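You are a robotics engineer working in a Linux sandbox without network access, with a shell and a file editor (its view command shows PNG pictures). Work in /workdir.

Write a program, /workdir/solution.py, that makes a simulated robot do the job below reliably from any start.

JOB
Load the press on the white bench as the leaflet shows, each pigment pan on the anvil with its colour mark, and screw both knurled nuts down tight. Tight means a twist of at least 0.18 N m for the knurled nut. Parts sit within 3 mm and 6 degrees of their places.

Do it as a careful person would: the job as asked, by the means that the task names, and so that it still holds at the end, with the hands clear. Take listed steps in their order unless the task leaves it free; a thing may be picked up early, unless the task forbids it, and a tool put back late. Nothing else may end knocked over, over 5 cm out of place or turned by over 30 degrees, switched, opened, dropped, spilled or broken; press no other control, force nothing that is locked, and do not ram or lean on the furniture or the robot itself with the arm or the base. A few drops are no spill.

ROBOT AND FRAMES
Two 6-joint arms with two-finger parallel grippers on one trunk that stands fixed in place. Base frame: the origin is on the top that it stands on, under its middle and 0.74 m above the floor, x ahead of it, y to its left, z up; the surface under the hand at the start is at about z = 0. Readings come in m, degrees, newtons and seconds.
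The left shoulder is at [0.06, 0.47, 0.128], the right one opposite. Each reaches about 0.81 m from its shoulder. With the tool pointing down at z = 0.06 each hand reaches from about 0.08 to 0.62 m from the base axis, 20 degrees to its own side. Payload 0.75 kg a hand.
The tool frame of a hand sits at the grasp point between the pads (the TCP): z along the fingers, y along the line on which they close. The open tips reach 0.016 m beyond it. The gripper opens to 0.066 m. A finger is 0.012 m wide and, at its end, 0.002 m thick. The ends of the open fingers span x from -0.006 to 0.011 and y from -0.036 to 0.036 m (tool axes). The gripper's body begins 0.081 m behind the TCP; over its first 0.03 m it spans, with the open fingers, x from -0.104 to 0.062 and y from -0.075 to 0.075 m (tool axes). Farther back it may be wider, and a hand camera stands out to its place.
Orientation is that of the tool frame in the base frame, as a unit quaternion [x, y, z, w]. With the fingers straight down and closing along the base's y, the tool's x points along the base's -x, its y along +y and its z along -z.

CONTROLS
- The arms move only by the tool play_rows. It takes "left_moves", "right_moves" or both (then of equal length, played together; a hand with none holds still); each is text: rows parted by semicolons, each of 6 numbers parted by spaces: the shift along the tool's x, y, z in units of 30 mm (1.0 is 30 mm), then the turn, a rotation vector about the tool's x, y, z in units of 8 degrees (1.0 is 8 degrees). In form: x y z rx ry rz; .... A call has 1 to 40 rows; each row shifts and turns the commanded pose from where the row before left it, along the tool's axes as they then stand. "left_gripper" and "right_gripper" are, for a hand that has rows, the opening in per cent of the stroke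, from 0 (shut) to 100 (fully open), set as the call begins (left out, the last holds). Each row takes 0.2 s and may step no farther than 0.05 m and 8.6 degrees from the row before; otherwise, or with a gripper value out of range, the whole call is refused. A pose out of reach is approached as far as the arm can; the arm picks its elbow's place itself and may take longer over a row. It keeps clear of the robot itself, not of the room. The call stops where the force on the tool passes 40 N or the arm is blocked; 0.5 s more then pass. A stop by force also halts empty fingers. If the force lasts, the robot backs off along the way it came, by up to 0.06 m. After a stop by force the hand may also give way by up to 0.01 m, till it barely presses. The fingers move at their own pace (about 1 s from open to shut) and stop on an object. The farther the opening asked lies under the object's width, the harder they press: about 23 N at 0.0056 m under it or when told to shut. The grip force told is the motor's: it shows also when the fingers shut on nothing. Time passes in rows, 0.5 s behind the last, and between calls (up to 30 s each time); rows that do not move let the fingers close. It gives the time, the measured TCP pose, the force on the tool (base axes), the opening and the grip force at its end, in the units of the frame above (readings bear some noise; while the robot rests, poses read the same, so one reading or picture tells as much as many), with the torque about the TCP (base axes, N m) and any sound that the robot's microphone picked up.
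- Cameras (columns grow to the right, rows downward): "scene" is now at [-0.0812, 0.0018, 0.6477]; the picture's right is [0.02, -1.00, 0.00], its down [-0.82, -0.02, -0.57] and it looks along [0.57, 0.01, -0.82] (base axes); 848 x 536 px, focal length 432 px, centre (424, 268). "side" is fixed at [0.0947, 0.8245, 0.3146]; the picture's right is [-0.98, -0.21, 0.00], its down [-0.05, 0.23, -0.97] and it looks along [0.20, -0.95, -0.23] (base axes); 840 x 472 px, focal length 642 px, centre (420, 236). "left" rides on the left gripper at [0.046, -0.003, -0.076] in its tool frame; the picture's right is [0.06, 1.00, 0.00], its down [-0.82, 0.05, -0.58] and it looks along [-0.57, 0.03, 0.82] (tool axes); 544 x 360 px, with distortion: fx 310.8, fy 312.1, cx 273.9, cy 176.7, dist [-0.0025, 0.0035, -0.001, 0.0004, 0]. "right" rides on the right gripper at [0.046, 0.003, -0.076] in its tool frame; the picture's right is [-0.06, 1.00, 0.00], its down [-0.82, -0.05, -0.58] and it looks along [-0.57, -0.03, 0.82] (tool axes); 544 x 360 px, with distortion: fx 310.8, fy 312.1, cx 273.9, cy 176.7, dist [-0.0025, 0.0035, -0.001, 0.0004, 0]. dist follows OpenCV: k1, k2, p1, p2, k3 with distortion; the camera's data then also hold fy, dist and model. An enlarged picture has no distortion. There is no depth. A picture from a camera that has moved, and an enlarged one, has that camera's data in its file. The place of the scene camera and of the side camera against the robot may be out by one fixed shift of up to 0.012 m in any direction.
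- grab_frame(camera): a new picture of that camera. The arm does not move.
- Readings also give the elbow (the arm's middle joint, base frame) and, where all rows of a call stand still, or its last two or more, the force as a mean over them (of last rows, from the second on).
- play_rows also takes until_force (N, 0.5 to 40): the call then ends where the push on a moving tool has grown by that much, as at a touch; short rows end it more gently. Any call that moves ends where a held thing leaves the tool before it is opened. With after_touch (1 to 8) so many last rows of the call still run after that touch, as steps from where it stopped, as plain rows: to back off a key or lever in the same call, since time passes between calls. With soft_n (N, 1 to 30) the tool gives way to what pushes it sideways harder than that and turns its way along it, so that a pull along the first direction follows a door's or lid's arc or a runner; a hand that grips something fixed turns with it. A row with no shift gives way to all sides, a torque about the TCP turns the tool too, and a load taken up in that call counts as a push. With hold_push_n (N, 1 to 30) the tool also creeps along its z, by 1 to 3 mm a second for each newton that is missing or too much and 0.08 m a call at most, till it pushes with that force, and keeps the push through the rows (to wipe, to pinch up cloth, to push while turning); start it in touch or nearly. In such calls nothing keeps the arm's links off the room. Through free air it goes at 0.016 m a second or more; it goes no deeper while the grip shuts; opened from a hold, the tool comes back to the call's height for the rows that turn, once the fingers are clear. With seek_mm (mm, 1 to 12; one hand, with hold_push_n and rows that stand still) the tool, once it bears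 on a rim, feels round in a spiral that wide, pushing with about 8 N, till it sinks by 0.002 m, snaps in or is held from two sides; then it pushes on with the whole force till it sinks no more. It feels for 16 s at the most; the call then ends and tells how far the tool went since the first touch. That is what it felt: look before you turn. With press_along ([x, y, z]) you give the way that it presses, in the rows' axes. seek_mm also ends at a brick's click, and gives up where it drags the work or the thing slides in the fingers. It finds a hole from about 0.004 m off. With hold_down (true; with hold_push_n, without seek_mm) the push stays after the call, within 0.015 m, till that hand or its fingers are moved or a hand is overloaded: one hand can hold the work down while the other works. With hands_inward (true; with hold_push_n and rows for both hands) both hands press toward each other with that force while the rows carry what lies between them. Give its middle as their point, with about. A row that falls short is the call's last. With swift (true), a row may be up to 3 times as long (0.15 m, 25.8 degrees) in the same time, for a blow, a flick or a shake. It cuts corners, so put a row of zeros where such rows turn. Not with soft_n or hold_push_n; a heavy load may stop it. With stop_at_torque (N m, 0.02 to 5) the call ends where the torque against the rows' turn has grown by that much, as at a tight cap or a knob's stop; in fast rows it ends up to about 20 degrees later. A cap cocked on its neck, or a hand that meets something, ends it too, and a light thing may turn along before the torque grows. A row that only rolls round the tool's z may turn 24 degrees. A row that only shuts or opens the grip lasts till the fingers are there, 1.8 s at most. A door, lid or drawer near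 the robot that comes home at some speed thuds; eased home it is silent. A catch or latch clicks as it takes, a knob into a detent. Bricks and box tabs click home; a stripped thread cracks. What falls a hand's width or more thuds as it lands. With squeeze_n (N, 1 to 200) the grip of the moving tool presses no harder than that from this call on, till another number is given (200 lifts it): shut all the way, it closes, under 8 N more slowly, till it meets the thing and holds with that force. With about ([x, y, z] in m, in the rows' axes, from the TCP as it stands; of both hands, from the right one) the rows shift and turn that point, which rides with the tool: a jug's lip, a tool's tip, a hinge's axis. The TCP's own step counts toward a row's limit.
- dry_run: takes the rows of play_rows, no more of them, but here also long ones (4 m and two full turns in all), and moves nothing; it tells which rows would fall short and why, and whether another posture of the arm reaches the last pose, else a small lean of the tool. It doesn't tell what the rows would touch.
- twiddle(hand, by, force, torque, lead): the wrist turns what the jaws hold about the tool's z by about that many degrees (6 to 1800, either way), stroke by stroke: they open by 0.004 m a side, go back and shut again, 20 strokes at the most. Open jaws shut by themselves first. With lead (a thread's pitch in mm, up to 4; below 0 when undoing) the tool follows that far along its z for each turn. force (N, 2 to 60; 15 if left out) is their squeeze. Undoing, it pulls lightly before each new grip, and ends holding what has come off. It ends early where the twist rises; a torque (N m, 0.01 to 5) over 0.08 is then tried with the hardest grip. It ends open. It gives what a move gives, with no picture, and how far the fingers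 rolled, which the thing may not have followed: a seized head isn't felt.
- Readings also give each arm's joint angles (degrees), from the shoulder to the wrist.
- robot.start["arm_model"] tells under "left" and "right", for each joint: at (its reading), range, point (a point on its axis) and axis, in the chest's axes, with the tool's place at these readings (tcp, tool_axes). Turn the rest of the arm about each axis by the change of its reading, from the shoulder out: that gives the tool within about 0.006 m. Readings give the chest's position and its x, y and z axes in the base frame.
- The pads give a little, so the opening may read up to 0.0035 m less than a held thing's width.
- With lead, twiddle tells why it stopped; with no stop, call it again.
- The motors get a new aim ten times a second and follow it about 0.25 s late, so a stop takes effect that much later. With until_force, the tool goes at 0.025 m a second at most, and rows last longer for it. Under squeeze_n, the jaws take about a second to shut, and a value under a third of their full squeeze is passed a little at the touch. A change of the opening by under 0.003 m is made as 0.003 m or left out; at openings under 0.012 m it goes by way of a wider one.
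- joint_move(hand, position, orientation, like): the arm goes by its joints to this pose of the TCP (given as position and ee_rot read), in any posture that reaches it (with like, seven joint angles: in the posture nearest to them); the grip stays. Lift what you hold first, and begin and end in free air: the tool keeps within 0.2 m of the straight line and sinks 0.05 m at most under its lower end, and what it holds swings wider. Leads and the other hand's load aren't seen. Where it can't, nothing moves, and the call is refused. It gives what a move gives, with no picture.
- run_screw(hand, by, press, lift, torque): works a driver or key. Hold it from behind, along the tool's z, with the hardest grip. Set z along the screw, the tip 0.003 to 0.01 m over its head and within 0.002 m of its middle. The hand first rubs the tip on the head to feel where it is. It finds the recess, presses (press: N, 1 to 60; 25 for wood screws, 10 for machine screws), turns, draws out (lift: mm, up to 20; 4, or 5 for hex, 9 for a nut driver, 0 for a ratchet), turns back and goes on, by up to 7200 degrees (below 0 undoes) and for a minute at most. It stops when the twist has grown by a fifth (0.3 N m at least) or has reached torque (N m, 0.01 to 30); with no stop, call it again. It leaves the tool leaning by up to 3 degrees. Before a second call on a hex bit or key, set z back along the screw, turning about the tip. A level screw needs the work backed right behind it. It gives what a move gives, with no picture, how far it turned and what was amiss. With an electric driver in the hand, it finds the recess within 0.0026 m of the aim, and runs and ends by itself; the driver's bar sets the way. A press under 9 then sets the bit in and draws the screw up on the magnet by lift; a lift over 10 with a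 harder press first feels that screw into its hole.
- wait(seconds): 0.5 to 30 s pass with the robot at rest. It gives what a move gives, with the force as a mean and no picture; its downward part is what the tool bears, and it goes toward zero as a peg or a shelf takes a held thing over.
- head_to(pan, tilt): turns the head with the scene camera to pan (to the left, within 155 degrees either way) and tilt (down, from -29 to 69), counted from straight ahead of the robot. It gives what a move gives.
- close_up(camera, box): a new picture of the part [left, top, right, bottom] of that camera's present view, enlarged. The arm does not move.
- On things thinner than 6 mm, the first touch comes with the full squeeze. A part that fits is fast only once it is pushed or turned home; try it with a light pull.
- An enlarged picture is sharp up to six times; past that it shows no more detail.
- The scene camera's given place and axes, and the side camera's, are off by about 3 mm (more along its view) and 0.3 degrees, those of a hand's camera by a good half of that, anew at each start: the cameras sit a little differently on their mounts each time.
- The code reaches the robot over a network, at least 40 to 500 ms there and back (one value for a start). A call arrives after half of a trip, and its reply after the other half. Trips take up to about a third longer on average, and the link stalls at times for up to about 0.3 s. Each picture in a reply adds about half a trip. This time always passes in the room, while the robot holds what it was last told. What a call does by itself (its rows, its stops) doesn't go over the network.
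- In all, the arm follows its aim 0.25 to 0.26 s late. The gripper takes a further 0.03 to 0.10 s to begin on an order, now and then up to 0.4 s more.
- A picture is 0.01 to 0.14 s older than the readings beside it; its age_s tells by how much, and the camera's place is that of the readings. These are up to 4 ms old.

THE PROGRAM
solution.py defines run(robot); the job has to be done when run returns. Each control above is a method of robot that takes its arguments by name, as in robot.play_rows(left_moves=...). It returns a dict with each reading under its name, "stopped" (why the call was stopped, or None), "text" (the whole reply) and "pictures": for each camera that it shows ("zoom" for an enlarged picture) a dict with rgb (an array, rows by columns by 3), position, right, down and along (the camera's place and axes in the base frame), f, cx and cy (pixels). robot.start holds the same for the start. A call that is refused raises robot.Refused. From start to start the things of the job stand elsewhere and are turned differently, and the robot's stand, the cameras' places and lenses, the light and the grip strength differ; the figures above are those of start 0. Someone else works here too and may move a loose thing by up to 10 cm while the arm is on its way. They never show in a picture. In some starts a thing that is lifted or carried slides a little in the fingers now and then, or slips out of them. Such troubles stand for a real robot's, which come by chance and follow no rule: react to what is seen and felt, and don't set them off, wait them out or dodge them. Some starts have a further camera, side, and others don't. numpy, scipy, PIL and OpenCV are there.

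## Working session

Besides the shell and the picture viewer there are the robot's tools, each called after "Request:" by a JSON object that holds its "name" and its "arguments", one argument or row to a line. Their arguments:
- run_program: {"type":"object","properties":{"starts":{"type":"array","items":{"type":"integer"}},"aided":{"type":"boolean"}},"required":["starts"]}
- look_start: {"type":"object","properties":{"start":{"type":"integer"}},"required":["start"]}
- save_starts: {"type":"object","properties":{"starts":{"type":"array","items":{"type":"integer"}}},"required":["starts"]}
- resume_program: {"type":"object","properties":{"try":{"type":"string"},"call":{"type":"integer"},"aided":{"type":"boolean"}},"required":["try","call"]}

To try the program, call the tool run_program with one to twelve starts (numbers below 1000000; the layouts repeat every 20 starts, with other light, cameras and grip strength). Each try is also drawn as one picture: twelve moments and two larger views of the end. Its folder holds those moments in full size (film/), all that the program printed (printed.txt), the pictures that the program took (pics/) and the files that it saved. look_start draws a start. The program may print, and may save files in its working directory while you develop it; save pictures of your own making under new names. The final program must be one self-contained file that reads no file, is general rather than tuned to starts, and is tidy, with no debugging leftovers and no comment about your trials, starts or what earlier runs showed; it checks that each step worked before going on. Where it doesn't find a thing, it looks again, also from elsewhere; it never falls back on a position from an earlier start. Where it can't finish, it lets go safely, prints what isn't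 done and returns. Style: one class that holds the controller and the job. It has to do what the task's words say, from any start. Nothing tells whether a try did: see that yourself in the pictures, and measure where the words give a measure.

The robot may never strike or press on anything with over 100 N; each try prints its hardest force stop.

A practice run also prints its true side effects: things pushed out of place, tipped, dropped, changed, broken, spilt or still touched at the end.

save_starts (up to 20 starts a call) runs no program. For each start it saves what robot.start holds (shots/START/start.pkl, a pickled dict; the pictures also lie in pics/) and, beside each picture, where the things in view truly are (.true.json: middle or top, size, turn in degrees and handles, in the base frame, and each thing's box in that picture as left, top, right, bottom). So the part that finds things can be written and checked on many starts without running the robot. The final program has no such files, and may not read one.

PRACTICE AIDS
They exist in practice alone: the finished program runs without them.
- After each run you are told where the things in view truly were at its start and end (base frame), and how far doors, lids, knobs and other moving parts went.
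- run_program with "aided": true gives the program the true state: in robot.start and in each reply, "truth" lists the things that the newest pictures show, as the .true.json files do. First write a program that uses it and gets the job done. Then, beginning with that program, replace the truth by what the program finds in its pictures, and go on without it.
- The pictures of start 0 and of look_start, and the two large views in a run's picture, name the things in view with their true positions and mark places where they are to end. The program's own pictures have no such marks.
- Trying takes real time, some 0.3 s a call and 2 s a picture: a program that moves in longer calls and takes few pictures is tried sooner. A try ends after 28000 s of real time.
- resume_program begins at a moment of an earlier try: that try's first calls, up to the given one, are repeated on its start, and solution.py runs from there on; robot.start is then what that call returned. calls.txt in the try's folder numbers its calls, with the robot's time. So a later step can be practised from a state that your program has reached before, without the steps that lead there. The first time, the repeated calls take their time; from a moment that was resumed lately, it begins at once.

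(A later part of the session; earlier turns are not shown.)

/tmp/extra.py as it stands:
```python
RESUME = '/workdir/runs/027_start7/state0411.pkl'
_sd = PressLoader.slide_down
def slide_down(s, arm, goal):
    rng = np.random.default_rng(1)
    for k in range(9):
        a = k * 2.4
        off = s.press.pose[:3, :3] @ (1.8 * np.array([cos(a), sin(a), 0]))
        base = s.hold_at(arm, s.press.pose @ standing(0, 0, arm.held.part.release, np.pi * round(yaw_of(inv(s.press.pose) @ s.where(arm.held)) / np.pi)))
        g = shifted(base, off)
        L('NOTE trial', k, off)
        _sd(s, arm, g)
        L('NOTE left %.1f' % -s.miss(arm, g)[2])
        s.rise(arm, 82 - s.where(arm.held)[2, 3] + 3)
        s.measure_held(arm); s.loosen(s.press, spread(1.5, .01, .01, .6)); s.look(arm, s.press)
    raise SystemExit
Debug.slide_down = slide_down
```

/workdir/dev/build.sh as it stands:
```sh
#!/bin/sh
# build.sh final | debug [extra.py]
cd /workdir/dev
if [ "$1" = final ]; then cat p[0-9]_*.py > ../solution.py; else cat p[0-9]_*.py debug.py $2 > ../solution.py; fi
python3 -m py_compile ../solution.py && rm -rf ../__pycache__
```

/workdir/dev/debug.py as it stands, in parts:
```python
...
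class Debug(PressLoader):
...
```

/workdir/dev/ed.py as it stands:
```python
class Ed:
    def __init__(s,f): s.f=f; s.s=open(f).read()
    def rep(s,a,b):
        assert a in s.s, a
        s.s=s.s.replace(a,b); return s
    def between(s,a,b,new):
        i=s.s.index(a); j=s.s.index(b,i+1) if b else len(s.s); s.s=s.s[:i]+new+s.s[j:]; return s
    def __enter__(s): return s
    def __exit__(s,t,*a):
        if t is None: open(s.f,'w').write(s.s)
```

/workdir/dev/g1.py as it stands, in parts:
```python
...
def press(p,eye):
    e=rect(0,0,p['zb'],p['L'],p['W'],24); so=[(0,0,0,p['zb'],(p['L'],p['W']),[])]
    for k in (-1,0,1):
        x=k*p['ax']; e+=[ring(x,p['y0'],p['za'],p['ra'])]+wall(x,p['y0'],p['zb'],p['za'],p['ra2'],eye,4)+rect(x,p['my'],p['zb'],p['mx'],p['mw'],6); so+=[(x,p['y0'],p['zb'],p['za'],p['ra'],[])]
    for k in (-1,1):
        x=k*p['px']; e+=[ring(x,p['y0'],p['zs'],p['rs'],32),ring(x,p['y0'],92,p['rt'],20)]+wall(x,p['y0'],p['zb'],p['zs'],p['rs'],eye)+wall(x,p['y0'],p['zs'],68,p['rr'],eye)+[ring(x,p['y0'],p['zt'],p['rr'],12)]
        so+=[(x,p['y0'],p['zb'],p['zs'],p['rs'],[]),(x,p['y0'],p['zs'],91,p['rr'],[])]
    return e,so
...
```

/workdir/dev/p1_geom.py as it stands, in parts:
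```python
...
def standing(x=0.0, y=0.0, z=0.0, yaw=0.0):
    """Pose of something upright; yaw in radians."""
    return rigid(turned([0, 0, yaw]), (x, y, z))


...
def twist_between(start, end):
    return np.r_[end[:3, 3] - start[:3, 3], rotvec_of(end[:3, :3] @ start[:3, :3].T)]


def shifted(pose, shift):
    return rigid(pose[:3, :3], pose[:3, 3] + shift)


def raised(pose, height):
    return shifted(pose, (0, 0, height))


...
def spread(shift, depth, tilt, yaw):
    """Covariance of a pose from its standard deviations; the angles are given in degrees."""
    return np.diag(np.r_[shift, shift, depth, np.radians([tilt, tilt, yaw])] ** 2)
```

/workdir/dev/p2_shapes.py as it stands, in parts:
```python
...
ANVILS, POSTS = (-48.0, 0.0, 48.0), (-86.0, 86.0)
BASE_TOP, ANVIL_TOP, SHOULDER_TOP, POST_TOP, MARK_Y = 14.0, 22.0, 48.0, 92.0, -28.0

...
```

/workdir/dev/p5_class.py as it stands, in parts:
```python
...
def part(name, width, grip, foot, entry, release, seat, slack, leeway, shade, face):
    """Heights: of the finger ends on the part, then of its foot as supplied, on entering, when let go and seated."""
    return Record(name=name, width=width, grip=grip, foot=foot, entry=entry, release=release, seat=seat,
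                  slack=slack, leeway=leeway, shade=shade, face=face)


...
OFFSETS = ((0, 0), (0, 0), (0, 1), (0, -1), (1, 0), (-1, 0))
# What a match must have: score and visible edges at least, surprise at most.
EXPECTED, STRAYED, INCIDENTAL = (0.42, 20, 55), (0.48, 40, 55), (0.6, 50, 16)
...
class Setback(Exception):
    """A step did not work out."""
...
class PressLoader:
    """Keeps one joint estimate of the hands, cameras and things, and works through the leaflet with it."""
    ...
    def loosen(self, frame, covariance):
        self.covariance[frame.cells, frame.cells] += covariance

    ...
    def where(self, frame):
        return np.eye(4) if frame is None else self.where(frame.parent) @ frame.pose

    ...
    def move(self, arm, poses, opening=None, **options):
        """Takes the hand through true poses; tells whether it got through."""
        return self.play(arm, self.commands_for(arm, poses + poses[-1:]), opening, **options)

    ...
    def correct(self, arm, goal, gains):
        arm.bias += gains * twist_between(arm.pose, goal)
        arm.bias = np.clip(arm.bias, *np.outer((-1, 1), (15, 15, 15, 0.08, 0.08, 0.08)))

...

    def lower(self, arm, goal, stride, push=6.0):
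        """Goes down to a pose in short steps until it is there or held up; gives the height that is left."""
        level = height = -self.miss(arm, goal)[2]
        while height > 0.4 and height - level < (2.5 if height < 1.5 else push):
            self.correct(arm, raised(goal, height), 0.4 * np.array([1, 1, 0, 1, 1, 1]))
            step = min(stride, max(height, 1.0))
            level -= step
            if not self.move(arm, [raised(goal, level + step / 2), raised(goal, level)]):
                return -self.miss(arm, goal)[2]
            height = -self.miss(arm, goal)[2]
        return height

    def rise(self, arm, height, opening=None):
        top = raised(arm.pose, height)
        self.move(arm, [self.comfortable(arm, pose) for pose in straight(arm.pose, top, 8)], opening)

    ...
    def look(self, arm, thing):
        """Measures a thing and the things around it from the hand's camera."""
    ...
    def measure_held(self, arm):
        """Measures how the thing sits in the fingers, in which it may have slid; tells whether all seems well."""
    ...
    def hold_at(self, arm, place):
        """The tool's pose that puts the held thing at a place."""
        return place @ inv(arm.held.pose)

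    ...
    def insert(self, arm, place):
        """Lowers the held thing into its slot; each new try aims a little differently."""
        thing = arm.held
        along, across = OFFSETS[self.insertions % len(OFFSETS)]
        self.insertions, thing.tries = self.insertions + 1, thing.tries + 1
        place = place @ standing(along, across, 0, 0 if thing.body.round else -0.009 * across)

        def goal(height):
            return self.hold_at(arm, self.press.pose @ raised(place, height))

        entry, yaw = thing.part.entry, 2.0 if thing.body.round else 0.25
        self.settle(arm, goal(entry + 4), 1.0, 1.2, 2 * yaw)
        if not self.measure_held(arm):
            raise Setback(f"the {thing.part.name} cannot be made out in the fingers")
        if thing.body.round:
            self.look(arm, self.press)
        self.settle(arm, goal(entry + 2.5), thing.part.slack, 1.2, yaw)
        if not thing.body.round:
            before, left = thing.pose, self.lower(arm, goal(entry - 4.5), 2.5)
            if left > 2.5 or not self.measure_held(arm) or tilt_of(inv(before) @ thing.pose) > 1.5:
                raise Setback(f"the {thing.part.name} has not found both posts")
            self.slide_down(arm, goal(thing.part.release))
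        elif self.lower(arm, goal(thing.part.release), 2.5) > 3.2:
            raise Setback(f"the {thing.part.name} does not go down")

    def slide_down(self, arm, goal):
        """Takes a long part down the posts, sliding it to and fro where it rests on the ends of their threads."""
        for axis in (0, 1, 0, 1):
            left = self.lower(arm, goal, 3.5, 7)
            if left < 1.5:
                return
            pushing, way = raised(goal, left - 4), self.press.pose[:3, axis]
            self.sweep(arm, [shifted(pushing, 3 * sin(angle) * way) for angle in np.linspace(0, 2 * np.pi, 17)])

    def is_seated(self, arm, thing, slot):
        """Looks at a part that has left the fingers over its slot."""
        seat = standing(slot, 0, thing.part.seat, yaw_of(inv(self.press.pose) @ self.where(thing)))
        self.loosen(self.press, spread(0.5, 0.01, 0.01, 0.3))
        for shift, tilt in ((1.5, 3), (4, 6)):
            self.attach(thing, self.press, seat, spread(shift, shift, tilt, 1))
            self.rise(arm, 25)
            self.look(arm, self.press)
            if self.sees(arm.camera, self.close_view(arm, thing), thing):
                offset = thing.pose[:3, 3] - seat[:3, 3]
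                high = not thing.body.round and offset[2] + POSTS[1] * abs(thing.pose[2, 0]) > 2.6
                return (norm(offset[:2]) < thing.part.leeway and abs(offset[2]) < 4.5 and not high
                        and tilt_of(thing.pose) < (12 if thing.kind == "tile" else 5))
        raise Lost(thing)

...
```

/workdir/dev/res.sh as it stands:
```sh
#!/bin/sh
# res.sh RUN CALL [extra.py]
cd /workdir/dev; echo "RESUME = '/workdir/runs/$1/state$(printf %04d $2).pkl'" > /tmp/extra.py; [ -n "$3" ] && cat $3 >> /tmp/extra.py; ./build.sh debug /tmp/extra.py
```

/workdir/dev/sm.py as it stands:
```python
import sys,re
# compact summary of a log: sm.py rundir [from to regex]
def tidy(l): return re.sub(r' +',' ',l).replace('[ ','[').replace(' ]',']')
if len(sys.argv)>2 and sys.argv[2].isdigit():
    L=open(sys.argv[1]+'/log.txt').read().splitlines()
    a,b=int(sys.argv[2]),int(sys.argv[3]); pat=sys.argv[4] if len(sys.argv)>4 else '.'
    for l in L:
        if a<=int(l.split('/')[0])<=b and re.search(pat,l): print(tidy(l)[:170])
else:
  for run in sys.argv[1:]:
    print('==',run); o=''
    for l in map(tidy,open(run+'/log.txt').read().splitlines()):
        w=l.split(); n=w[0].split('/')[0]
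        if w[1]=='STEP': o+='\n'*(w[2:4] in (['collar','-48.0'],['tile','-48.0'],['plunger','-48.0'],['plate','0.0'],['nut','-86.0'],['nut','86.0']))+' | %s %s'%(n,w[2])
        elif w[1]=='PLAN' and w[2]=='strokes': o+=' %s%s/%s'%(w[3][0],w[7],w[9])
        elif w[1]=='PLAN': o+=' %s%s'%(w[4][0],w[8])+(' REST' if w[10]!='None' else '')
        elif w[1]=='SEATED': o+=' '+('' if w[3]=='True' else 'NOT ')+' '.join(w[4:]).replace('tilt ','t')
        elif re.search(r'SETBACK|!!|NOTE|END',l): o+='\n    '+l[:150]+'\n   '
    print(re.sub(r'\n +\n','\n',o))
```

```bash
cd /workdir/dev; grep -h -A14 'STEP bar' ../runs/027_start6/log.txt >/dev/null; for r in 6 7 13 16; do python3 - <<E
import re
L=open('/workdir/runs/027_start$r/log.txt').read()
s=L[L.index('STEP plate'):L.index('STEP nut')]
print($r,re.findall(r'STEP \w+|lower -> (\S+)',s))
E
done; python3 - <<'E'
from ed import Ed
with Ed('p2_shapes.py') as e:
    e.rep("BASE_TOP, ANVIL_TOP, SHOULDER_TOP, POST_TOP, MARK_Y = 14.0, 22.0, 48.0, 92.0, -28.0","BASE_TOP, ANVIL_TOP, SHOULDER_TOP, THREAD_END, POST_TOP, MARK_Y = 14.0, 22.0, 48.0, 70.0, 92.0, -28.0")
with Ed('p5_class.py') as e:
    e.rep("def lower(self, arm, goal, stride, push=6.0):","def lower(self, arm, goal, stride, push=6.0, steering=0.4):")
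    e.rep("0.4 * np.array([1, 1, 0, 1, 1, 1])","steering * np.array([1, 1, 0, 1, 1, 1])")
    e.rep("            self.slide_down(arm, goal(thing.part.release))\n","            self.slide_down(arm, place)\n")
    e.between("    def slide_down(","    def is_seated",'''    def slide_down(self, arm, place):
        """Takes a long part down the posts; if it rests on the ends of their threads, it is lifted and shifted."""
        bias = arm.bias
        for count, shift in enumerate(SHIFTS):
            foot = self.hold_at(arm, self.press.pose @ place @ standing(*shift))
            if count:
                arm.bias = bias
                self.move(arm, [raised(foot, THREAD_END + 9)] * 2)
            if self.lower(arm, raised(foot, THREAD_END - 4), 3, 7) < 2.2:
                self.lower(arm, raised(foot, arm.held.part.release), 3.5, 12, 0)
                return
        raise Setback(f"the {arm.held.part.name} does not go down")

''')
    e.rep('''        arm.bias += gains * twist_between(arm.pose, goal)
        arm.bias = np.clip(arm.bias, *np.outer((-1, 1), (15, 15, 15, 0.08, 0.08, 0.08)))''','''        limits = np.repeat([15, 0.08], 3)
        arm.bias = np.clip(arm.bias + gains * twist_between(arm.pose, goal), -limits, limits)''')
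    e.rep("# What a match","SHIFTS = ((0, 0), (1.2, 0), (-1.2, 0), (0, 1), (0, -1), (2, 0.6), (-2, -0.6), (2, -0.6), (-2, 0.6))\n# What a match")
E
cat > /tmp/x1.py <<'E'
_sd = PressLoader.slide_down
def slide_down(s, arm, place):
    for k in range(8):
        a = k * 2.4
        off = 0.8 * np.array([cos(a), sin(a), 0]) * (k > 0)
        L('NOTE trial', k, off)
        b = arm.bias
        try: _sd(s, arm, shifted(place, off))
        except Setback as e: L('NOTE', e)
        L('NOTE height %.1f' % s.where(arm.held)[2, 3])
        arm.bias = b
        s.rise(arm, 82 - s.where(arm.held)[2, 3])
        s.measure_held(arm); s.loosen(s.press, spread(1.0, .01, .01, .4)); s.look(arm, s.press)
    raise SystemExit
Debug.slide_down = slide_down
E
./res.sh 027_start7 411 /tmp/x1.py
```

```text
6 ['', '-0.2', '0.0', '', '-2.5', '0.0']
7 ['', '10.9', '-1.3', '22.4', '0.3', '21.4', '0.3', '0.1', '0.3', '', '9.2', '0.1', '3.6']
13 ['', '-1.2', '0.0', '', '-0.5', '1.2']
16 ['', '-0.2', '0.2', '', '-1.3', '0.2']
```

Request:
{"name": "resume_program", "arguments": {
  "try": "runs/027_start7",
  "call": 411
}}

```text
start 7: the program ran to its end; ended at 1124 s after 245 calls; force stops 0; side effects: pr guide is still touched; picture: runs/029_start7/film.png
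truly, at the start (base frame, m): three pan press middle [0.337, 0.082, 0.046], turned 126.0 degrees; pan of loose green pigment middle [0.279, 0.285, 0.015], turned -88.0 degrees; die collar middle [0.353, 0.432, 0.015], turned -88.0 degrees; pressing tile middle [0.433, 0.435, 0.014], turned -88.0 degrees; brass plunger middle [0.264, -0.155, 0.021], turned -87.0 degrees; pan of loose purple pigment middle [0.273, 0.428, 0.015], turned -88.0 degrees; die collar middle [0.356, 0.36, 0.015], turned -88.0 degrees; pressing tile middle [0.436, 0.363, 0.014], turned -88.0 degrees; brass plunger middle [0.267, -0.215, 0.021], turned -87.0 degrees; pan of loose orange pigment middle [0.276, 0.357, 0.015], turned -88.0 degrees; die collar middle [0.359, 0.288, 0.015], turned -88.0 degrees; pressing tile middle [0.439, 0.291, 0.014], turned -88.0 degrees; brass plunger middle [0.271, -0.275, 0.021], turned -87.0 degrees; guide plate middle [0.384, -0.208, 0.022], turned -87.0 degrees; pressure bar middle [0.452, -0.204, 0.018], turned -87.0 degrees; knurled nut middle [0.318, -0.172, 0.012], turned -87.0 degrees
truly, at the end (base frame, m): three pan press middle [0.337, 0.081, 0.046], turned 126.0 degrees; die collar middle [0.309, 0.12, 0.025], turned -140.0 degrees; pressing tile middle [0.309, 0.12, 0.029], turned -136.0 degrees; brass plunger middle [0.366, 0.042, 0.049], turned -141.0 degrees; die collar middle [0.337, 0.08, 0.025], turned -82.0 degrees; pressing tile middle [0.338, 0.08, 0.029], turned -129.0 degrees; brass plunger middle [0.338, 0.081, 0.049], turned -97.0 degrees; pan of loose orange pigment middle [0.309, 0.12, 0.024], turned -113.0 degrees; die collar middle [0.365, 0.042, 0.025], turned -82.0 degrees; brass plunger middle [0.309, 0.12, 0.049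], turned 9.0 degrees; guide plate middle [0.338, 0.081, 0.092], turned -54.0 degrees; pressure bar middle [0.452, -0.204, 0.018], turned -87.0 degrees; knurled nut middle [0.318, -0.172, 0.012], turned -87.0 degrees; knurled nut middle [0.322, -0.252, 0.012], turned -87.0 degrees; leaflet middle [0.626, 0.078, 0.133], turned -90.0 degrees; left press part tray middle [0.361, 0.36, 0.007], turned -88.0 degrees
```

```bash
cd /workdir; python3 dev/sm.py runs/029_start7 440 900 'NOTE|lower ->|SETB|!!' | cut -d' ' -f2- | tr '\n' ';' | sed 's/NOTE trial/\n/g'
```

```text
lower -> -0.2;
 0 [0. 0. 0.];lower -> 4.4;lower -> -0.8;lower -> 0.3;NOTE height 48.3;
 1 [-0.6 0.5 0.];lower -> 4.3;lower -> 4.3;lower -> -0.8;lower -> 0.7;NOTE height 48.7;
 2 [0.1 -0.8 0.];lower -> 4.5;lower -> 4.5;lower -> 4.6;lower -> 0.0;lower -> 16.4;NOTE height 64.4;
 3 [0.5 0.6 0.];lower -> -0.1;lower -> 16.8;NOTE height 64.8;
 4 [-0.8 -0.1 0.];lower -> 5.0;lower -> 4.7;lower -> 0.1;lower -> 16.7;NOTE height 64.7;
 5 [0.7 -0.4 0.];lower -> -0.1;lower -> 1.4;NOTE height 49.4;
 6 [-0.2 0.8 0.];lower -> 0.1;lower -> 17.0;NOTE height 65.0;
 7 [-0.4 -0.7 0.];lower -> 5.3;lower -> 5.1;lower -> -2.3;lower -> 1.4;NOTE height 49.5;
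```

```bash
cd /workdir/dev; python3 - <<'E'
from ed import Ed
with Ed('p5_class.py') as e:
    e.between("    def slide_down(","    def is_seated",'''    def slide_down(self, arm, place):
        """Takes a long part down the posts; if it rests on the threads' ends or a plunger, it is lifted and shifted."""
        seat, bias, height = arm.held.part.seat, arm.bias, None
        free = max(seat, THREAD_END - 11)
        for shift in SHIFTS:
            foot = self.hold_at(arm, self.press.pose @ place @ standing(*shift))
            if height is not None:
                arm.bias = bias
                self.move(arm, [raised(foot, height + (9 if height > THREAD_END - 2.5 else 2))] * 2)
            height = free + self.lower(arm, raised(foot, free), 3, 9)
            if height < free + 2.2:
                self.lower(arm, raised(foot, seat), 3.5, 12, 0)
                return
        raise Setback(f"the {arm.held.part.name} does not go down")

''')
    e.rep("SHIFTS = ((0, 0), (1.2, 0), (-1.2, 0), (0, 1), (0, -1), (2, 0.6), (-2, -0.6), (2, -0.6), (-2, 0.6))","SHIFTS = ((0, 0), (1.2, 0), (-1.2, 0), (0, 1), (0, -1), (2, 0.6), (-2, -0.6), (0, 0), (2, -0.6), (-2, 0.6), (1, 0), (-1, 0))")
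E
./res.sh 027_start7 411 /tmp/x1.py
```

```text
(no output)
```

Request:
{"name": "resume_program", "arguments": {
  "try": "runs/027_start7",
  "call": 411
}}

```text
start 7: the program ran to its end; ended at 1140 s after 257 calls; force stops 0; side effects: pr guide is still touched; picture: runs/030_start7/film.png
truly, at the start (base frame, m): three pan press middle [0.337, 0.082, 0.046], turned 126.0 degrees; pan of loose green pigment middle [0.279, 0.285, 0.015], turned -88.0 degrees; die collar middle [0.353, 0.432, 0.015], turned -88.0 degrees; pressing tile middle [0.433, 0.435, 0.014], turned -88.0 degrees; brass plunger middle [0.264, -0.155, 0.021], turned -87.0 degrees; pan of loose purple pigment middle [0.273, 0.428, 0.015], turned -88.0 degrees; die collar middle [0.356, 0.36, 0.015], turned -88.0 degrees; pressing tile middle [0.436, 0.363, 0.014], turned -88.0 degrees; brass plunger middle [0.267, -0.215, 0.021], turned -87.0 degrees; pan of loose orange pigment middle [0.276, 0.357, 0.015], turned -88.0 degrees; die collar middle [0.359, 0.288, 0.015], turned -88.0 degrees; pressing tile middle [0.439, 0.291, 0.014], turned -88.0 degrees; brass plunger middle [0.271, -0.275, 0.021], turned -87.0 degrees; guide plate middle [0.384, -0.208, 0.022], turned -87.0 degrees; pressure bar middle [0.452, -0.204, 0.018], turned -87.0 degrees; knurled nut middle [0.318, -0.172, 0.012], turned -87.0 degrees
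truly, at the end (base frame, m): three pan press middle [0.338, 0.081, 0.046], turned 126.0 degrees; die collar middle [0.309, 0.119, 0.025], turned -140.0 degrees; pressing tile middle [0.31, 0.12, 0.029], turned -136.0 degrees; brass plunger middle [0.366, 0.042, 0.049], turned -141.0 degrees; die collar middle [0.338, 0.08, 0.025], turned -82.0 degrees; pressing tile middle [0.338, 0.08, 0.029], turned -129.0 degrees; brass plunger middle [0.338, 0.08, 0.049], turned -97.0 degrees; pan of loose orange pigment middle [0.31, 0.12, 0.024], turned -113.0 degrees; die collar middle [0.366, 0.041, 0.025], turned -82.0 degrees; brass plunger middle [0.31, 0.12, 0.049], turned 9.0 degrees; guide plate middle [0.338, 0.08, 0.09], turned -54.0 degrees; pressure bar middle [0.452, -0.204, 0.018], turned -87.0 degrees; knurled nut middle [0.318, -0.172, 0.012], turned -87.0 degrees; knurled nut middle [0.322, -0.252, 0.012], turned -87.0 degrees; leaflet middle [0.626, 0.078, 0.133], turned -90.0 degrees; left press part tray middle [0.361, 0.36, 0.007], turned -88.0 degrees
```

```bash
cd /workdir; python3 dev/sm.py runs/030_start7 440 900 'NOTE|lower ->|SETB|!!' | cut -d' ' -f2- | tr '\n' ';' | sed 's/NOTE trial/\n/g; s/lower -> //g'
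```

```text
-0.2;
 0 [0. 0. 0.];-0.3;0.6;NOTE height 48.6;
 1 [-0.6 0.5 0.];-1.0;0.5;NOTE height 48.5;
 2 [0.1 -0.8 0.];11.4;-1.1;0.5;NOTE height 48.6;
 3 [0.5 0.6 0.];5.5;-1.6;0.6;NOTE height 48.6;
 4 [-0.8 -0.1 0.];11.3;11.1;-1.3;0.3;NOTE height 48.3;
 5 [0.7 -0.4 0.];11.4;-1.6;0.5;NOTE height 48.5;
 6 [-0.2 0.8 0.];11.6;11.6;-0.1;0.8;NOTE height 48.8;
 7 [-0.4 -0.7 0.];11.9;11.6;11.7;0.0;0.9;NOTE height 48.9;
```

```bash
cd /workdir; dev/build.sh debug
```

```text
(no output)
```

Request:
{"name": "run_program", "arguments": {
  "starts": [13,8,17,19]
}}

```text
start 13: the program ran to its end; ended at 1793 s after 826 calls; force stops 0; side effects: none; picture: runs/031_start13/film.png
truly, at the start (base frame, m): three pan press middle [0.377, -0.041, 0.046], turned 6.0 degrees; pan of loose green pigment middle [0.25, 0.185, 0.015], turned -84.0 degrees; die collar middle [0.314, 0.337, 0.015], turned -84.0 degrees; pressing tile middle [0.394, 0.345, 0.014], turned -84.0 degrees; brass plunger middle [0.259, -0.246, 0.021], turned -90.0 degrees; pan of loose purple pigment middle [0.235, 0.328, 0.015], turned -84.0 degrees; die collar middle [0.322, 0.265, 0.015], turned -84.0 degrees; pressing tile middle [0.401, 0.274, 0.014], turned -84.0 degrees; brass plunger middle [0.259, -0.306, 0.021], turned -90.0 degrees; pan of loose orange pigment middle [0.242, 0.257, 0.015], turned -84.0 degrees; die collar middle [0.329, 0.194, 0.015], turned -84.0 degrees; pressing tile middle [0.409, 0.202, 0.014], turned -84.0 degrees; brass plunger middle [0.259, -0.366, 0.021], turned -90.0 degrees; guide plate middle [0.372, -0.268, 0.022], turned 85.0 degrees; pressure bar middle [0.444, -0.306, 0.018], turned -90.0 degrees; knurled nut middle [0.312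, -0.266, 0.012], turned -90.0 degrees
truly, at the end (base frame, m): three pan press middle [0.377, -0.042, 0.046], turned 5.0 degrees; pan of loose green pigment middle [0.328, -0.046, 0.024], turned -141.0 degrees; die collar middle [0.425, -0.037, 0.025], turned 143.0 degrees; pressing tile middle [0.426, -0.036, 0.029], turned -87.0 degrees; brass plunger middle [0.329, -0.048, 0.049], turned -145.0 degrees; pan of loose purple pigment middle [0.376, -0.042, 0.024], turned -109.0 degrees; die collar middle [0.376, -0.042, 0.025], turned -49.0 degrees; pressing tile middle [0.376, -0.043, 0.029], turned -101.0 degrees; brass plunger middle [0.377, -0.042, 0.049], turned -144.0 degrees; pan of loose orange pigment middle [0.425, -0.037, 0.024], turned -109.0 degrees; die collar middle [0.328, -0.047, 0.025], turned -35.0 degrees; pressing tile middle [0.328, -0.046, 0.029], turned -157.0 degrees; brass plunger middle [0.425, -0.037, 0.049], turned -84.0 degrees; guide plate middle [0.377, -0.042, 0.057], turned 6.0 degrees; pressure bar middle [0.377, -0.041, 0.071], turned -175.0 degrees; knurled nut middle [0.291, -0.05, 0.083], turned -98.0 degrees
The press is loaded and both nuts are tight.

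start 8: the program ran to its end; ended at 2284 s after 1064 calls; force stops 0; side effects: none; picture: runs/031_start8/film.png
truly, at the start (base frame, m): three pan press middle [0.308, 0.119, 0.046], turned -18.0 degrees; pan of loose green pigment middle [0.248, 0.284, 0.015], turned -84.0 degrees; die collar middle [0.314, 0.436, 0.015], turned -84.0 degrees; pressing tile middle [0.393, 0.443, 0.014], turned -84.0 degrees; brass plunger middle [0.26, -0.171, 0.021], turned -91.0 degrees; pan of loose purple pigment middle [0.234, 0.428, 0.015], turned -84.0 degrees; die collar middle [0.321, 0.364, 0.015], turned -84.0 degrees; pressing tile middle [0.4, 0.372, 0.014], turned -84.0 degrees; brass plunger middle [0.259, -0.231, 0.021], turned -91.0 degrees; pan of loose orange pigment middle [0.241, 0.356, 0.015], turned -84.0 degrees; die collar middle [0.328, 0.292, 0.015], turned -84.0 degrees; pressing tile middle [0.407, 0.3, 0.014], turned -84.0 degrees; brass plunger middle [0.259, -0.291, 0.021], turned -91.0 degrees; guide plate middle [0.376, -0.232, 0.022], turned -91.0 degrees; pressure bar middle [0.444, -0.233, 0.018], turned -91.0 degrees; knurled nut middle [0.313, -0.192, 0.012], turned -91.0 degrees
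truly, at the end (base frame, m): three pan press middle [0.352, 0.097, 0.046], turned -32.0 degrees; pan of loose green pigment middle [0.31, 0.123, 0.024], turned -67.0 degrees; die collar middle [0.392, 0.073, 0.025], turned -101.0 degrees; pressing tile middle [0.393, 0.073, 0.029], turned -165.0 degrees; brass plunger middle [0.309, 0.122, 0.049], turned -3.0 degrees; pan of loose purple pigment middle [0.351, 0.098, 0.024], turned -104.0 degrees; die collar middle [0.351, 0.098, 0.025], turned 140.0 degrees; pressing tile middle [0.351, 0.098, 0.029], turned -114.0 degrees; brass plunger middle [0.351, 0.098, 0.049], turned 3.0 degrees; pan of loose orange pigment middle [0.392, 0.073, 0.024], turned -84.0 degrees; die collar middle [0.31, 0.123, 0.025], turned -55.0 degrees; pressing tile middle [0.31, 0.124, 0.029], turned -69.0 degrees; brass plunger middle [0.392, 0.073, 0.049], turned 31.0 degrees; guide plate middle [0.352, 0.097, 0.057], turned -32.0 degrees; pressure bar middle [0.351, 0.097, 0.071], turned -32.0 degrees; knurled nut middle [0.278, 0.142, 0.083], turned -75.0 degrees
The press is loaded and both nuts are tight.

start 17: the program ran to its end; ended at 1694 s after 790 calls; force stops 0; side effects: none; picture: runs/031_start17/film.png
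truly, at the start (base frame, m): three pan press middle [0.382, 0.029, 0.046], turned 25.0 degrees; pan of loose green pigment middle [0.262, 0.22, 0.015], turned -80.0 degrees; die collar middle [0.316, 0.376, 0.015], turned -80.0 degrees; pressing tile middle [0.395, 0.389, 0.014], turned -80.0 degrees; brass plunger middle [0.262, -0.195, 0.021], turned -92.0 degrees; pan of loose purple pigment middle [0.237, 0.362, 0.015], turned -80.0 degrees; die collar middle [0.328, 0.305, 0.015], turned -80.0 degrees; pressing tile middle [0.407, 0.319, 0.014], turned -80.0 degrees; brass plunger middle [0.26, -0.255, 0.021], turned -92.0 degrees; pan of loose orange pigment middle [0.249, 0.291, 0.015], turned -80.0 degrees; die collar middle [0.34, 0.234, 0.015], turned -80.0 degrees; pressing tile middle [0.419, 0.248, 0.014], turned -80.0 degrees; brass plunger middle [0.258, -0.315, 0.021], turned -92.0 degrees; guide plate middle [0.377, -0.259, 0.022], turned -92.0 degrees; pressure bar middle [0.445, -0.262, 0.018], turned -92.0 degrees; knurled nut middle [0.315, -0.217, 0.012], turned -92.0 degrees
truly, at the end (base frame, m): three pan press middle [0.381, 0.042, 0.046], turned 18.0 degrees; pan of loose green pigment middle [0.335, 0.027, 0.024], turned 157.0 degrees; die collar middle [0.426, 0.056, 0.025], turned -77.0 degrees; pressing tile middle [0.427, 0.055, 0.029], turned -91.0 degrees; brass plunger middle [0.335, 0.028, 0.049], turned -134.0 degrees; pan of loose purple pigment middle [0.381, 0.042, 0.024], turned -63.0 degrees; die collar middle [0.381, 0.042, 0.025], turned -31.0 degrees; pressing tile middle [0.382, 0.041, 0.029], turned -107.0 degrees; brass plunger middle [0.381, 0.042, 0.049], turned -104.0 degrees; pan of loose orange pigment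 middle [0.426, 0.056, 0.024], turned -47.0 degrees; die collar middle [0.335, 0.027, 0.025], turned 178.0 degrees; pressing tile middle [0.336, 0.027, 0.029], turned -17.0 degrees; brass plunger middle [0.427, 0.056, 0.049], turned -74.0 degrees; guide plate middle [0.381, 0.042, 0.057], turned -162.0 degrees; pressure bar middle [0.382, 0.042, 0.071], turned -162.0 degrees; knurled nut middle [0.299, 0.015, 0.083], turned 176.0 degrees
The press is loaded and both nuts are tight.

start 19: the program ran to its end; ended at 2344 s after 1001 calls; force stops 0; side effects: none; picture: runs/031_start19/film.png
truly, at the start (base frame, m): three pan press middle [0.326, 0.014, 0.046], turned 151.0 degrees; pan of loose green pigment middle [0.261, 0.211, 0.015], turned -94.0 degrees; die collar middle [0.351, 0.349, 0.015], turned -94.0 degrees; pressing tile middle [0.431, 0.343, 0.014], turned -94.0 degrees; brass plunger middle [0.262, -0.24, 0.021], turned -90.0 degrees; pan of loose purple pigment middle [0.272, 0.355, 0.015], turned -94.0 degrees; die collar middle [0.346, 0.277, 0.015], turned -94.0 degrees; pressing tile middle [0.426, 0.272, 0.014], turned -94.0 degrees; brass plunger middle [0.262, -0.3, 0.021], turned -90.0 degrees; pan of loose orange pigment middle [0.267, 0.283, 0.015], turned -94.0 degrees; die collar middle [0.341, 0.206, 0.015], turned -94.0 degrees; pressing tile middle [0.421, 0.2, 0.014], turned -94.0 degrees; brass plunger middle [0.262, -0.36, 0.021], turned -90.0 degrees; guide plate middle [0.392, -0.191, 0.022], turned -86.0 degrees; pressure bar middle [0.447, -0.3, 0.018], turned -90.0 degrees; knurled nut middle [0.315, -0.26, 0.012], turned -90.0 degrees
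truly, at the end (base frame, m): three pan press middle [0.331, 0.001, 0.046], turned 154.0 degrees; pan of loose green pigment middle [0.374, -0.019, 0.024], turned -75.0 degrees; die collar middle [0.287, 0.022, 0.025], turned -90.0 degrees; pressing tile middle [0.287, 0.021, 0.029], turned -105.0 degrees; brass plunger middle [0.374, -0.019, 0.049], turned -116.0 degrees; pan of loose purple pigment middle [0.331, 0.0, 0.024], turned -75.0 degrees; die collar middle [0.331, 0.001, 0.025], turned -61.0 degrees; pressing tile middle [0.332, 0.001, 0.029], turned -103.0 degrees; brass plunger middle [0.331, 0.001, 0.049], turned -88.0 degrees; pan of loose orange pigment middle [0.287, 0.021, 0.024], turned -75.0 degrees; die collar middle [0.374, -0.02, 0.025], turned -59.0 degrees; pressing tile middle [0.373, -0.02, 0.029], turned -86.0 degrees; brass plunger middle [0.287, 0.023, 0.049], turned 4.0 degrees; guide plate middle [0.331, 0.002, 0.057], turned -26.0 degrees; pressure bar middle [0.331, 0.002, 0.071], turned 154.0 degrees; knurled nut middle [0.408, -0.036, 0.083], turned -88.0 degrees
The press is loaded and both nuts are tight.
```

```bash
cd /workdir; python3 dev/sm.py runs/031*
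```

```text
== runs/031_start13
 | 14 pan l16 [-0.4 0. -0.5] t0.5 | 53 pan l16 [-0.3 -0.3 -0.4] t0.4 | 84 pan l24 [-0.2 0.2 -0.2] t0.1
 | 111 collar l16 [-0.6 0.1 -0.8] t0.3 | 145 collar l16 [-0.8 -0.2 -0.6] t0.3 | 176 collar l0 REST r8 [-0.3 -0.9 -0.7] t0.1
 | 229 tile l16 [-0.7 1.6 0.4] t2.1 | 255 tile l16 [-2.6 0.3 1.3] t4.6 | 281 tile l24 [0.4 1.2 0.8] t0.7
 | 307 plunger r0 [-1.2 -1.7 -0.4] t0.2 | 333 plunger r0 [-0.3 -0.5 -0.2] t0.1 | 359 plunger r8 [0.3 0.1 0.2] t0.3
 | 388 plate r0 [-0.3 -0.3 0.] t0.2 | 435 bar r8 [0.1 0.1 -0.9] t0.6
 | 474 nut r0 [-0.5 -0.9 -0.7] t1.3 | 511 tighten r0/280 [-85.7 0.2 76.5] counted 76.2 T 0.39
 | 593 nut r16 [-0.2 -0.3 -0.] t0.6 | 633 tighten r16/90 [86. -0.1 75.6] counted 76.1 T 0.43 | 807 tighten r0/280 [-85.7 0.1 76.5] counted 76.0 T 0.50
    826/1793 END
   
== runs/031_start17
 | 14 pan l0 [-0.2 -0.2 -0.2] t0.4 | 46 pan l8 [-0.1 0.3 -0.4] t0.4 | 70 pan l8 [0.1 -0.3 -0.1] t0.4
 | 93 collar l0 [0.1 -0.1 -0.4] t0.1 | 125 collar l8 [0.2 0.1 -0.5] t0.4 | 153 collar l8 [-0.4 1.2 -1.6] t0.1
 | 181 tile l0 [0.7 -0.4 1.1] t7.4 | 212 tile l8 [-0.1 0.4 1.6] t5.2 | 235 tile l8
    256/483 SETBACK the tile does not go down
    [-1.4 -1. 1.2] t5.2
 | 273 plunger r8 [-0.5 0.4 -0.3] t0.1 | 303 plunger r16 [0.5 0.2 0.2] t0.1 | 329 plunger r24 [-0.1 -0.8 0.1] t0.2
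 | 353 plate r16 [-0.5 0.3 0.4] t0.4 | 416 bar r16 [0.5 -0.5 0.1] t0.5
 | 450 nut r0 [-0.3 -0.1 -0.6] t0.4 | 480 tighten r0/280
    546/1120 !! play_rows stopped in row 20 (right hand): the held thing left the tool; the commanded pose is now the measured one {}
    [-85.7 -0.1 76.5] counted 75.8 T 0.56
 | 559 nut r0 REST l16 [0.4 0.5 -1.2] t1.2 | 614 tighten l16/90 [85.8 -0.1 76.7] counted 76.1 T 0.50 | 770 tighten l0/280 [-86. -0.2 76.2] counted 75.9 T 0.52
    790/1694 END
   
== runs/031_start19
 | 14 pan l8 [-0.3 0.4 -0.2] t0.2 | 53 pan l0 [-1.5 0.3 -0.2] t0.2 | 80 pan l0 [-0.4 0.4 -0.1] t0.1
 | 108 collar l8 [0. -0. -0.8] t0.1 | 138 collar l0 [-0.2 0.7 -0.9] t0.4 | 171 collar l0 [1.2 0.1 -1.] t0.3
 | 207 tile l8 [1.4 0.7 0.4] t1.3 | 238 tile l0 [0. -1.3 2.] t4.7 | 263 tile l0 [-0. 1.4 0.9] t6.7
 | 292 plunger r8 [0.2 0.5 -0.3] t0.3 | 317 plunger r8 [-1.3 -0.7 -0.2] t0.1 | 347 plunger r8 [-0. -0.4 0.2] t0.3
 | 373 plate r0
    397/874 SETBACK the guide plate has not found both posts
    419/922 SETBACK the guide plate has not found both posts
    441/970 SETBACK the guide plate has not found both posts
    457/1002 SETBACK the guide plate has not found both posts
    r0 [-0.5 -0.1 -0.7] t0.3 | 515 bar r0
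    670/1376 SETBACK the pressure bar does not go down
    [-0.3 0.1 -0.6] t0.1
 | 697 nut r8
    704/1436 SETBACK the knurled nut is not in sight
    711/1446 NOTE found [('nut', [376, -298, 4], (4.0, 4))]
    r8 [-0.1 0.7 -0.1] t1.0 | 748 tighten r8/120 [-86.1 0. 76.4] counted 76.1 T 0.55
 | 875 nut r8 [-0.5 0.6 -0.6] t1.4 | 909 tighten l0/280
    976/2280 !! play_rows stopped in row 22 (left hand): the held thing left the tool; the commanded pose is now the measured one {}
    [85.9 0.2 75.9] counted 75.7 T 0.44 | 986 tighten r8/120 [-86.1 0. 76.8] counted 76.0 T 0.45
    1001/2344 END
   
== runs/031_start8
 | 14 pan l0 [0.3 0.3 -0.2] t0.2 | 47 pan l0
    65/133 !! play_rows stopped in row 9 (left hand): the held thing left the tool; the commanded pose is now the measured one {}
    NOT [3.3 7.9 0.2] t0.2 l0 [-0.6 -0.4 -0.1] t0.1 | 96 pan l0 [0. -0.5 0.2] t0.5
 | 128 collar l0 [-0.9 0.2 -0.4] t0.5 | 158 collar l0 [-1.1 0.4 -0.4] t0.0 | 187 collar l0 [-0.3 0.2 -0.4] t0.2
 | 215 tile l0 [-1.7 1.6 1.] t3.5 | 245 tile l0 [0.4 0.4 1.3] t6.8 | 270 tile l0
    281/535 !! play_rows stopped in row 12 (left hand): the held thing left the tool; the commanded pose is now the measured one {'heard': 'thud'}
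    282/537 SETBACK the tile is not in sight
    289/543 NOTE found [('tile', [356, 369, 7], (4.0, 10))]
    l0
    295/555 SETBACK the tile is not in sight
    302/563 NOTE found [('tile', [318, 427, 7], (4.0, 10))]
    l0 [-0.2 -0.3 0.6] t0.2
 | 329 plunger r0 REST l0 [-1. 0.3 -0.1] t0.0 | 382 plunger r0 REST
    392/752 !! play_rows stopped in row 6 (right hand): the held thing left the tool; the commanded pose is now the measured one {}
    393/753 SETBACK the plunger is not in sight
    400/761 NOTE found [('plunger', [261, -242, 4], (4.0, 4))]
    r0 REST l0 [-0.8 -0.5 0.3] t0.2 | 454 plunger r0 REST l0 [-1.1 0.8 -0.1] t0.3
 | 504 plate r0 REST l0 [-0.8 -0.2 0.5] t0.7 | 573 bar r0 REST l0 [-0.2 -0.7 -0.9] t0.4
 | 640 nut r0 REST l0 [-0.7 0.5 0.] t1.5 | 698 tighten l0/280
    764/1599 !! play_rows stopped in row 21 (left hand): the held thing left the tool; the commanded pose is now the measured one {}
    [-85.9 -0.3 76.6] counted 75.7 T 0.58
 | 783 nut r0 REST l0 [-0.3 0.7 -0.3] t0.6 | 841 tighten l0/280
    906/1980 !! play_rows stopped in row 21 (left hand): the held thing left the tool; the commanded pose is now the measured one {}
    NOT [86. -0.1 75.9] counted 75.7 T 0.49 l0/280
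    947/2049 SETBACK the press is not in sight
    l0/280 NOT [86.1 -0.1 79.9] counted 75.4 T 0.51 l0/280
    985/2128 !! play_rows stopped in row 15 (left hand): the held thing left the tool; the commanded pose is now the measured one {}
    NOT [86.1 -0.3 81.1] counted 79.4 T 0.43 l0/280
    1015/2186 !! play_rows stopped in row 23 (left hand): the held thing left the tool; the commanded pose is now the measured one {}
    NOT [85.9 -0.1 80.2] counted 80.5 T 0.44 l8/120 [85.9 -0.2 79.2] counted 80.4 T 0.51 | 1049 tighten l0/280 [-86.1 -0.1 77.5] counted 76.0 T 0.49
    1064/2284 END
   
```

```bash
cd /workdir; python3 dev/sm.py runs/031_start8 690 1064 'stroke from|SEATED|SETB|found|STEP' | cut -c1-100;  python3 dev/sm.py runs/031_start8 905 990 'see|err' | cut -c1-120
```

```text
698/1348 SEATED nut True [-0.7 0.5 0.] tilt 1.5
698/1348 STEP tighten -86.0
709/1389 stroke from [222.9 137.8 83.9] drag [0. 0.] z 83.0 False False
716/1417 stroke from [223.4 138.1 82.9] drag [0.4 0.2] z 82.1 False False
723/1444 stroke from [223.3 138. 82.] drag [0.4 0.2] z 81.1 False False
730/1472 stroke from [223.3 138.5 81.] drag [0.4 0.6] z 80.1 False False
737/1501 stroke from [223.4 138.1 80.] drag [0.6 0.4] z 79.2 False False
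745/1530 stroke from [223.4 138.1 79.] drag [0.7 0.4] z 78.2 False False
753/1560 stroke from [223.4 137.9 78.1] drag [0.7 0.3] z 77.2 False False
760/1589 stroke from [223.5 138.1 77.1] drag [0.8 0.5] z 76.3 False False
765/1605 stroke from [223.3 138. 76.1] drag [0.9 0.5] z 75.8 False True
779/1626 stroke from [221.5 123.7 75.9] drag [-0.5 -6.] z 75.7 True True
783/1629 SEATED down True [-85.9 -0.3 76.6] counted 75.7 T 0.58
783/1629 STEP nut 86.0
841/1746 SEATED nut True [-0.3 0.7 -0.3] tilt 0.6
841/1746 STEP tighten 86.0
851/1781 stroke from [388.8 82.5 83.7] drag [0. 0.] z 83.0 False False
860/1810 stroke from [389. 82.7 83.] drag [0.1 0.2] z 82.1 False False
867/1836 stroke from [388.9 82.1 82.] drag [0.1 -0.2] z 81.1 False False
874/1861 stroke from [388.8 82.6 81.] drag [0. 0.1] z 80.1 False False
881/1888 stroke from [389.2 82.5 80.1] drag [0.3 0.] z 79.2 False False
888/1917 stroke from [389.4 82.4 79.1] drag [0.5 -0.] z 78.2 False False
895/1943 stroke from [389.3 82.4 78.1] drag [0.5 -0.1] z 77.2 False False
902/1971 stroke from [389.2 82.5 77.2] drag [0.5 -0.] z 76.3 False False
907/1986 stroke from [389.2 82.2 76.2] drag [0.5 -0.2] z 75.8 False True
923/2010 stroke from [399.2 71.1 75.9] drag [6. -6.] z 75.7 True True
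927/2013 SEATED down False [86. -0.1 75.9] counted 75.7 T 0.49
946/2049 stroke from [400. 69.9 76.] drag [0. 0.] z 75.6 True True
947/2049 SETBACK the press is not in sight
954/2058 found [('press', [318, 100, 0], ())]
973/2100 stroke from [399.2 70.3 76.1] drag [0. 0.] z 75.4 True True
977/2103 SEATED down False [86.1 -0.1 79.9] counted 75.4 T 0.51
986/2133 stroke from [398.9 69.1 78.9] drag [0. 0.] z 79.6 False True
1004/2159 stroke from [407.4 61.4 79.5] drag [6. -5.8] z 79.4 True True
1008/2162 SEATED down False [86.1 -0.3 81.1] counted 79.4 T 0.43
1016/2192 stroke from [407.8 61.5 79.6] drag [0. 0.] z 80.5 False True
1023/2206 stroke from [418.9 48.5 80.4] drag [6. -6.] z 80.5 True True
1027/2208 SEATED down False [85.9 -0.1 80.2] counted 80.5 T 0.44
1035/2231 stroke from [418.9 49. 79.7] drag [0. 0.] z 80.4 False True
1045/2247 stroke from [420.9 46.5 80.1] drag [1.5 -1.9] z 80.4 True True
1049/2249 SEATED down True [85.9 -0.2 79.2] counted 80.4 T 0.51
1049/2249 STEP tighten -86.0
1059/2273 stroke from [275.1 134.9 76.1] drag [0. 0.] z 76.0 True True
1063/2276 SEATED down True [-86.1 -0.1 77.5] counted 76.0 T 0.49
908/1986 see nut NO 0.19/98/36z [2.5 -7.8 -0.1 2.1 1.3 -1.8] sd [1.2 1.5 0.4 0.3 0.4 2.]
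908/1986 see nut ok 0.52/99/15z [12.6 -8.7 1. -1.5 0.6 -2.] sd [4.2 5.2 0.4 0.3 0.4 2.8]
924/2010 see nut ok 0.52/99/4z [0.9 -0. 1. -0.8 -1.7 0.2] sd [1.3 1.5 0.4 0.3 0.3 2.6]
926/2013 see press ok 0.73/193/11 [-1.2 9.9 -1.1 0.6 0.2 -5.2] sd [1.2 3.7 1.1 0.5 0.5 2.4]
926/2013 err [-0.3 -7.3 -3.6 1.1 -1.7 -2.]
927/2013 see nut NO 0.42/102/19z [0.5 -1.2 5. 3.6 2.1 -0.1] sd [0.5 0.4 4. 0.3 0.3 1.4]
929/2020 see press ok 0.72/54/9 [0.4 -0.7 -1.3 -0.3 -0.2 0.5] sd [1.4 1.8 0.8 0.2 0.2 0.6]
929/2020 err [-0.5 -7.7 -2.7 1.5 -2.1 -1.9]
931/2027 see nut ok 0.53/84/4z [0.3 -1. 0.3 -1.3 -1.8 -0.2] sd [1.5 1.7 1.1 0.6 0.6 1.2]
947/2049 see nut NO 0.40/102/3z [-0. -0.1 1.3 -0.8 1.3 0.] sd [1.2 1.5 0.7 0.5 0.5 1.3]
947/2049 see nut NO 0.42/102/3z [0. -0.2 1.3 -1.1 1. 0.] sd [4.2 5.2 0.7 0.5 0.5 2.4]
954/2058 see press ok 0.74/264/3z [0.4 0.3 -0.7 -0.1 0.1 -0.] sd [10.1 10.1 1.4 0.2 0.2 3.]
956/2071 see press ok 0.69/57/8 [0.5 0.6 -0.7 -0.2 0. -0.] sd [1.1 1.1 0.8 0.2 0.2 0.4]
956/2071 err [-1.2 -8.1 -2.6 1.5 -2.1 -1.9]
958/2078 see nut ok 0.54/84/2z [0.8 -0.6 0.6 0.2 -1.3 -0.1] sd [1.5 1.8 1.1 0.6 0.6 1.2]
974/2100 see nut ok 0.44/101/22z [0.7 -1. 3.2 4.2 1.9 0.] sd [1.2 1.5 0.7 0.5 0.5 1.3]
976/2103 see press ok 0.72/203/4 [-1.1 0.5 -2. -0.2 0.1 -0.] sd [0.8 1.2 0.6 0.3 0.2 0.8]
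976/2103 err [-0.6 -7.2 -4.1 1. -1.6 -1.6]
977/2103 see nut ok 0.44/101/14z [0.5 -0.6 4.6 3.4 2. -0.] sd [0.5 0.5 4.1 0.5 0.5 1.4]
979/2110 see press ok 0.72/50/11 [-1. 0.3 -1. -0.2 0.1 0.1] sd [0.6 0.6 0.8 0.2 0.2 0.3]
979/2110 err [-1.2 -8.2 -2.5 1.5 -2.1 -1.9]
981/2117 see nut ok 0.55/102/11z [0.3 -1. -2.9 -2.4 -0.9 -0.3] sd [1.3 1.6 1. 0.6 0.6 1.2]
987/2133 see nut NO 0.44/101/98z [10.5 -4.7 0.6 3.9 3.4 -1.] sd [1.3 1.6 0.7 0.5 0.5 1.3]
987/2133 see nut ok 0.44/101/28z [10.7 -4.3 0.1 4.7 2.4 -1.] sd [4.2 5.2 0.7 0.5 0.5 2.4]
```

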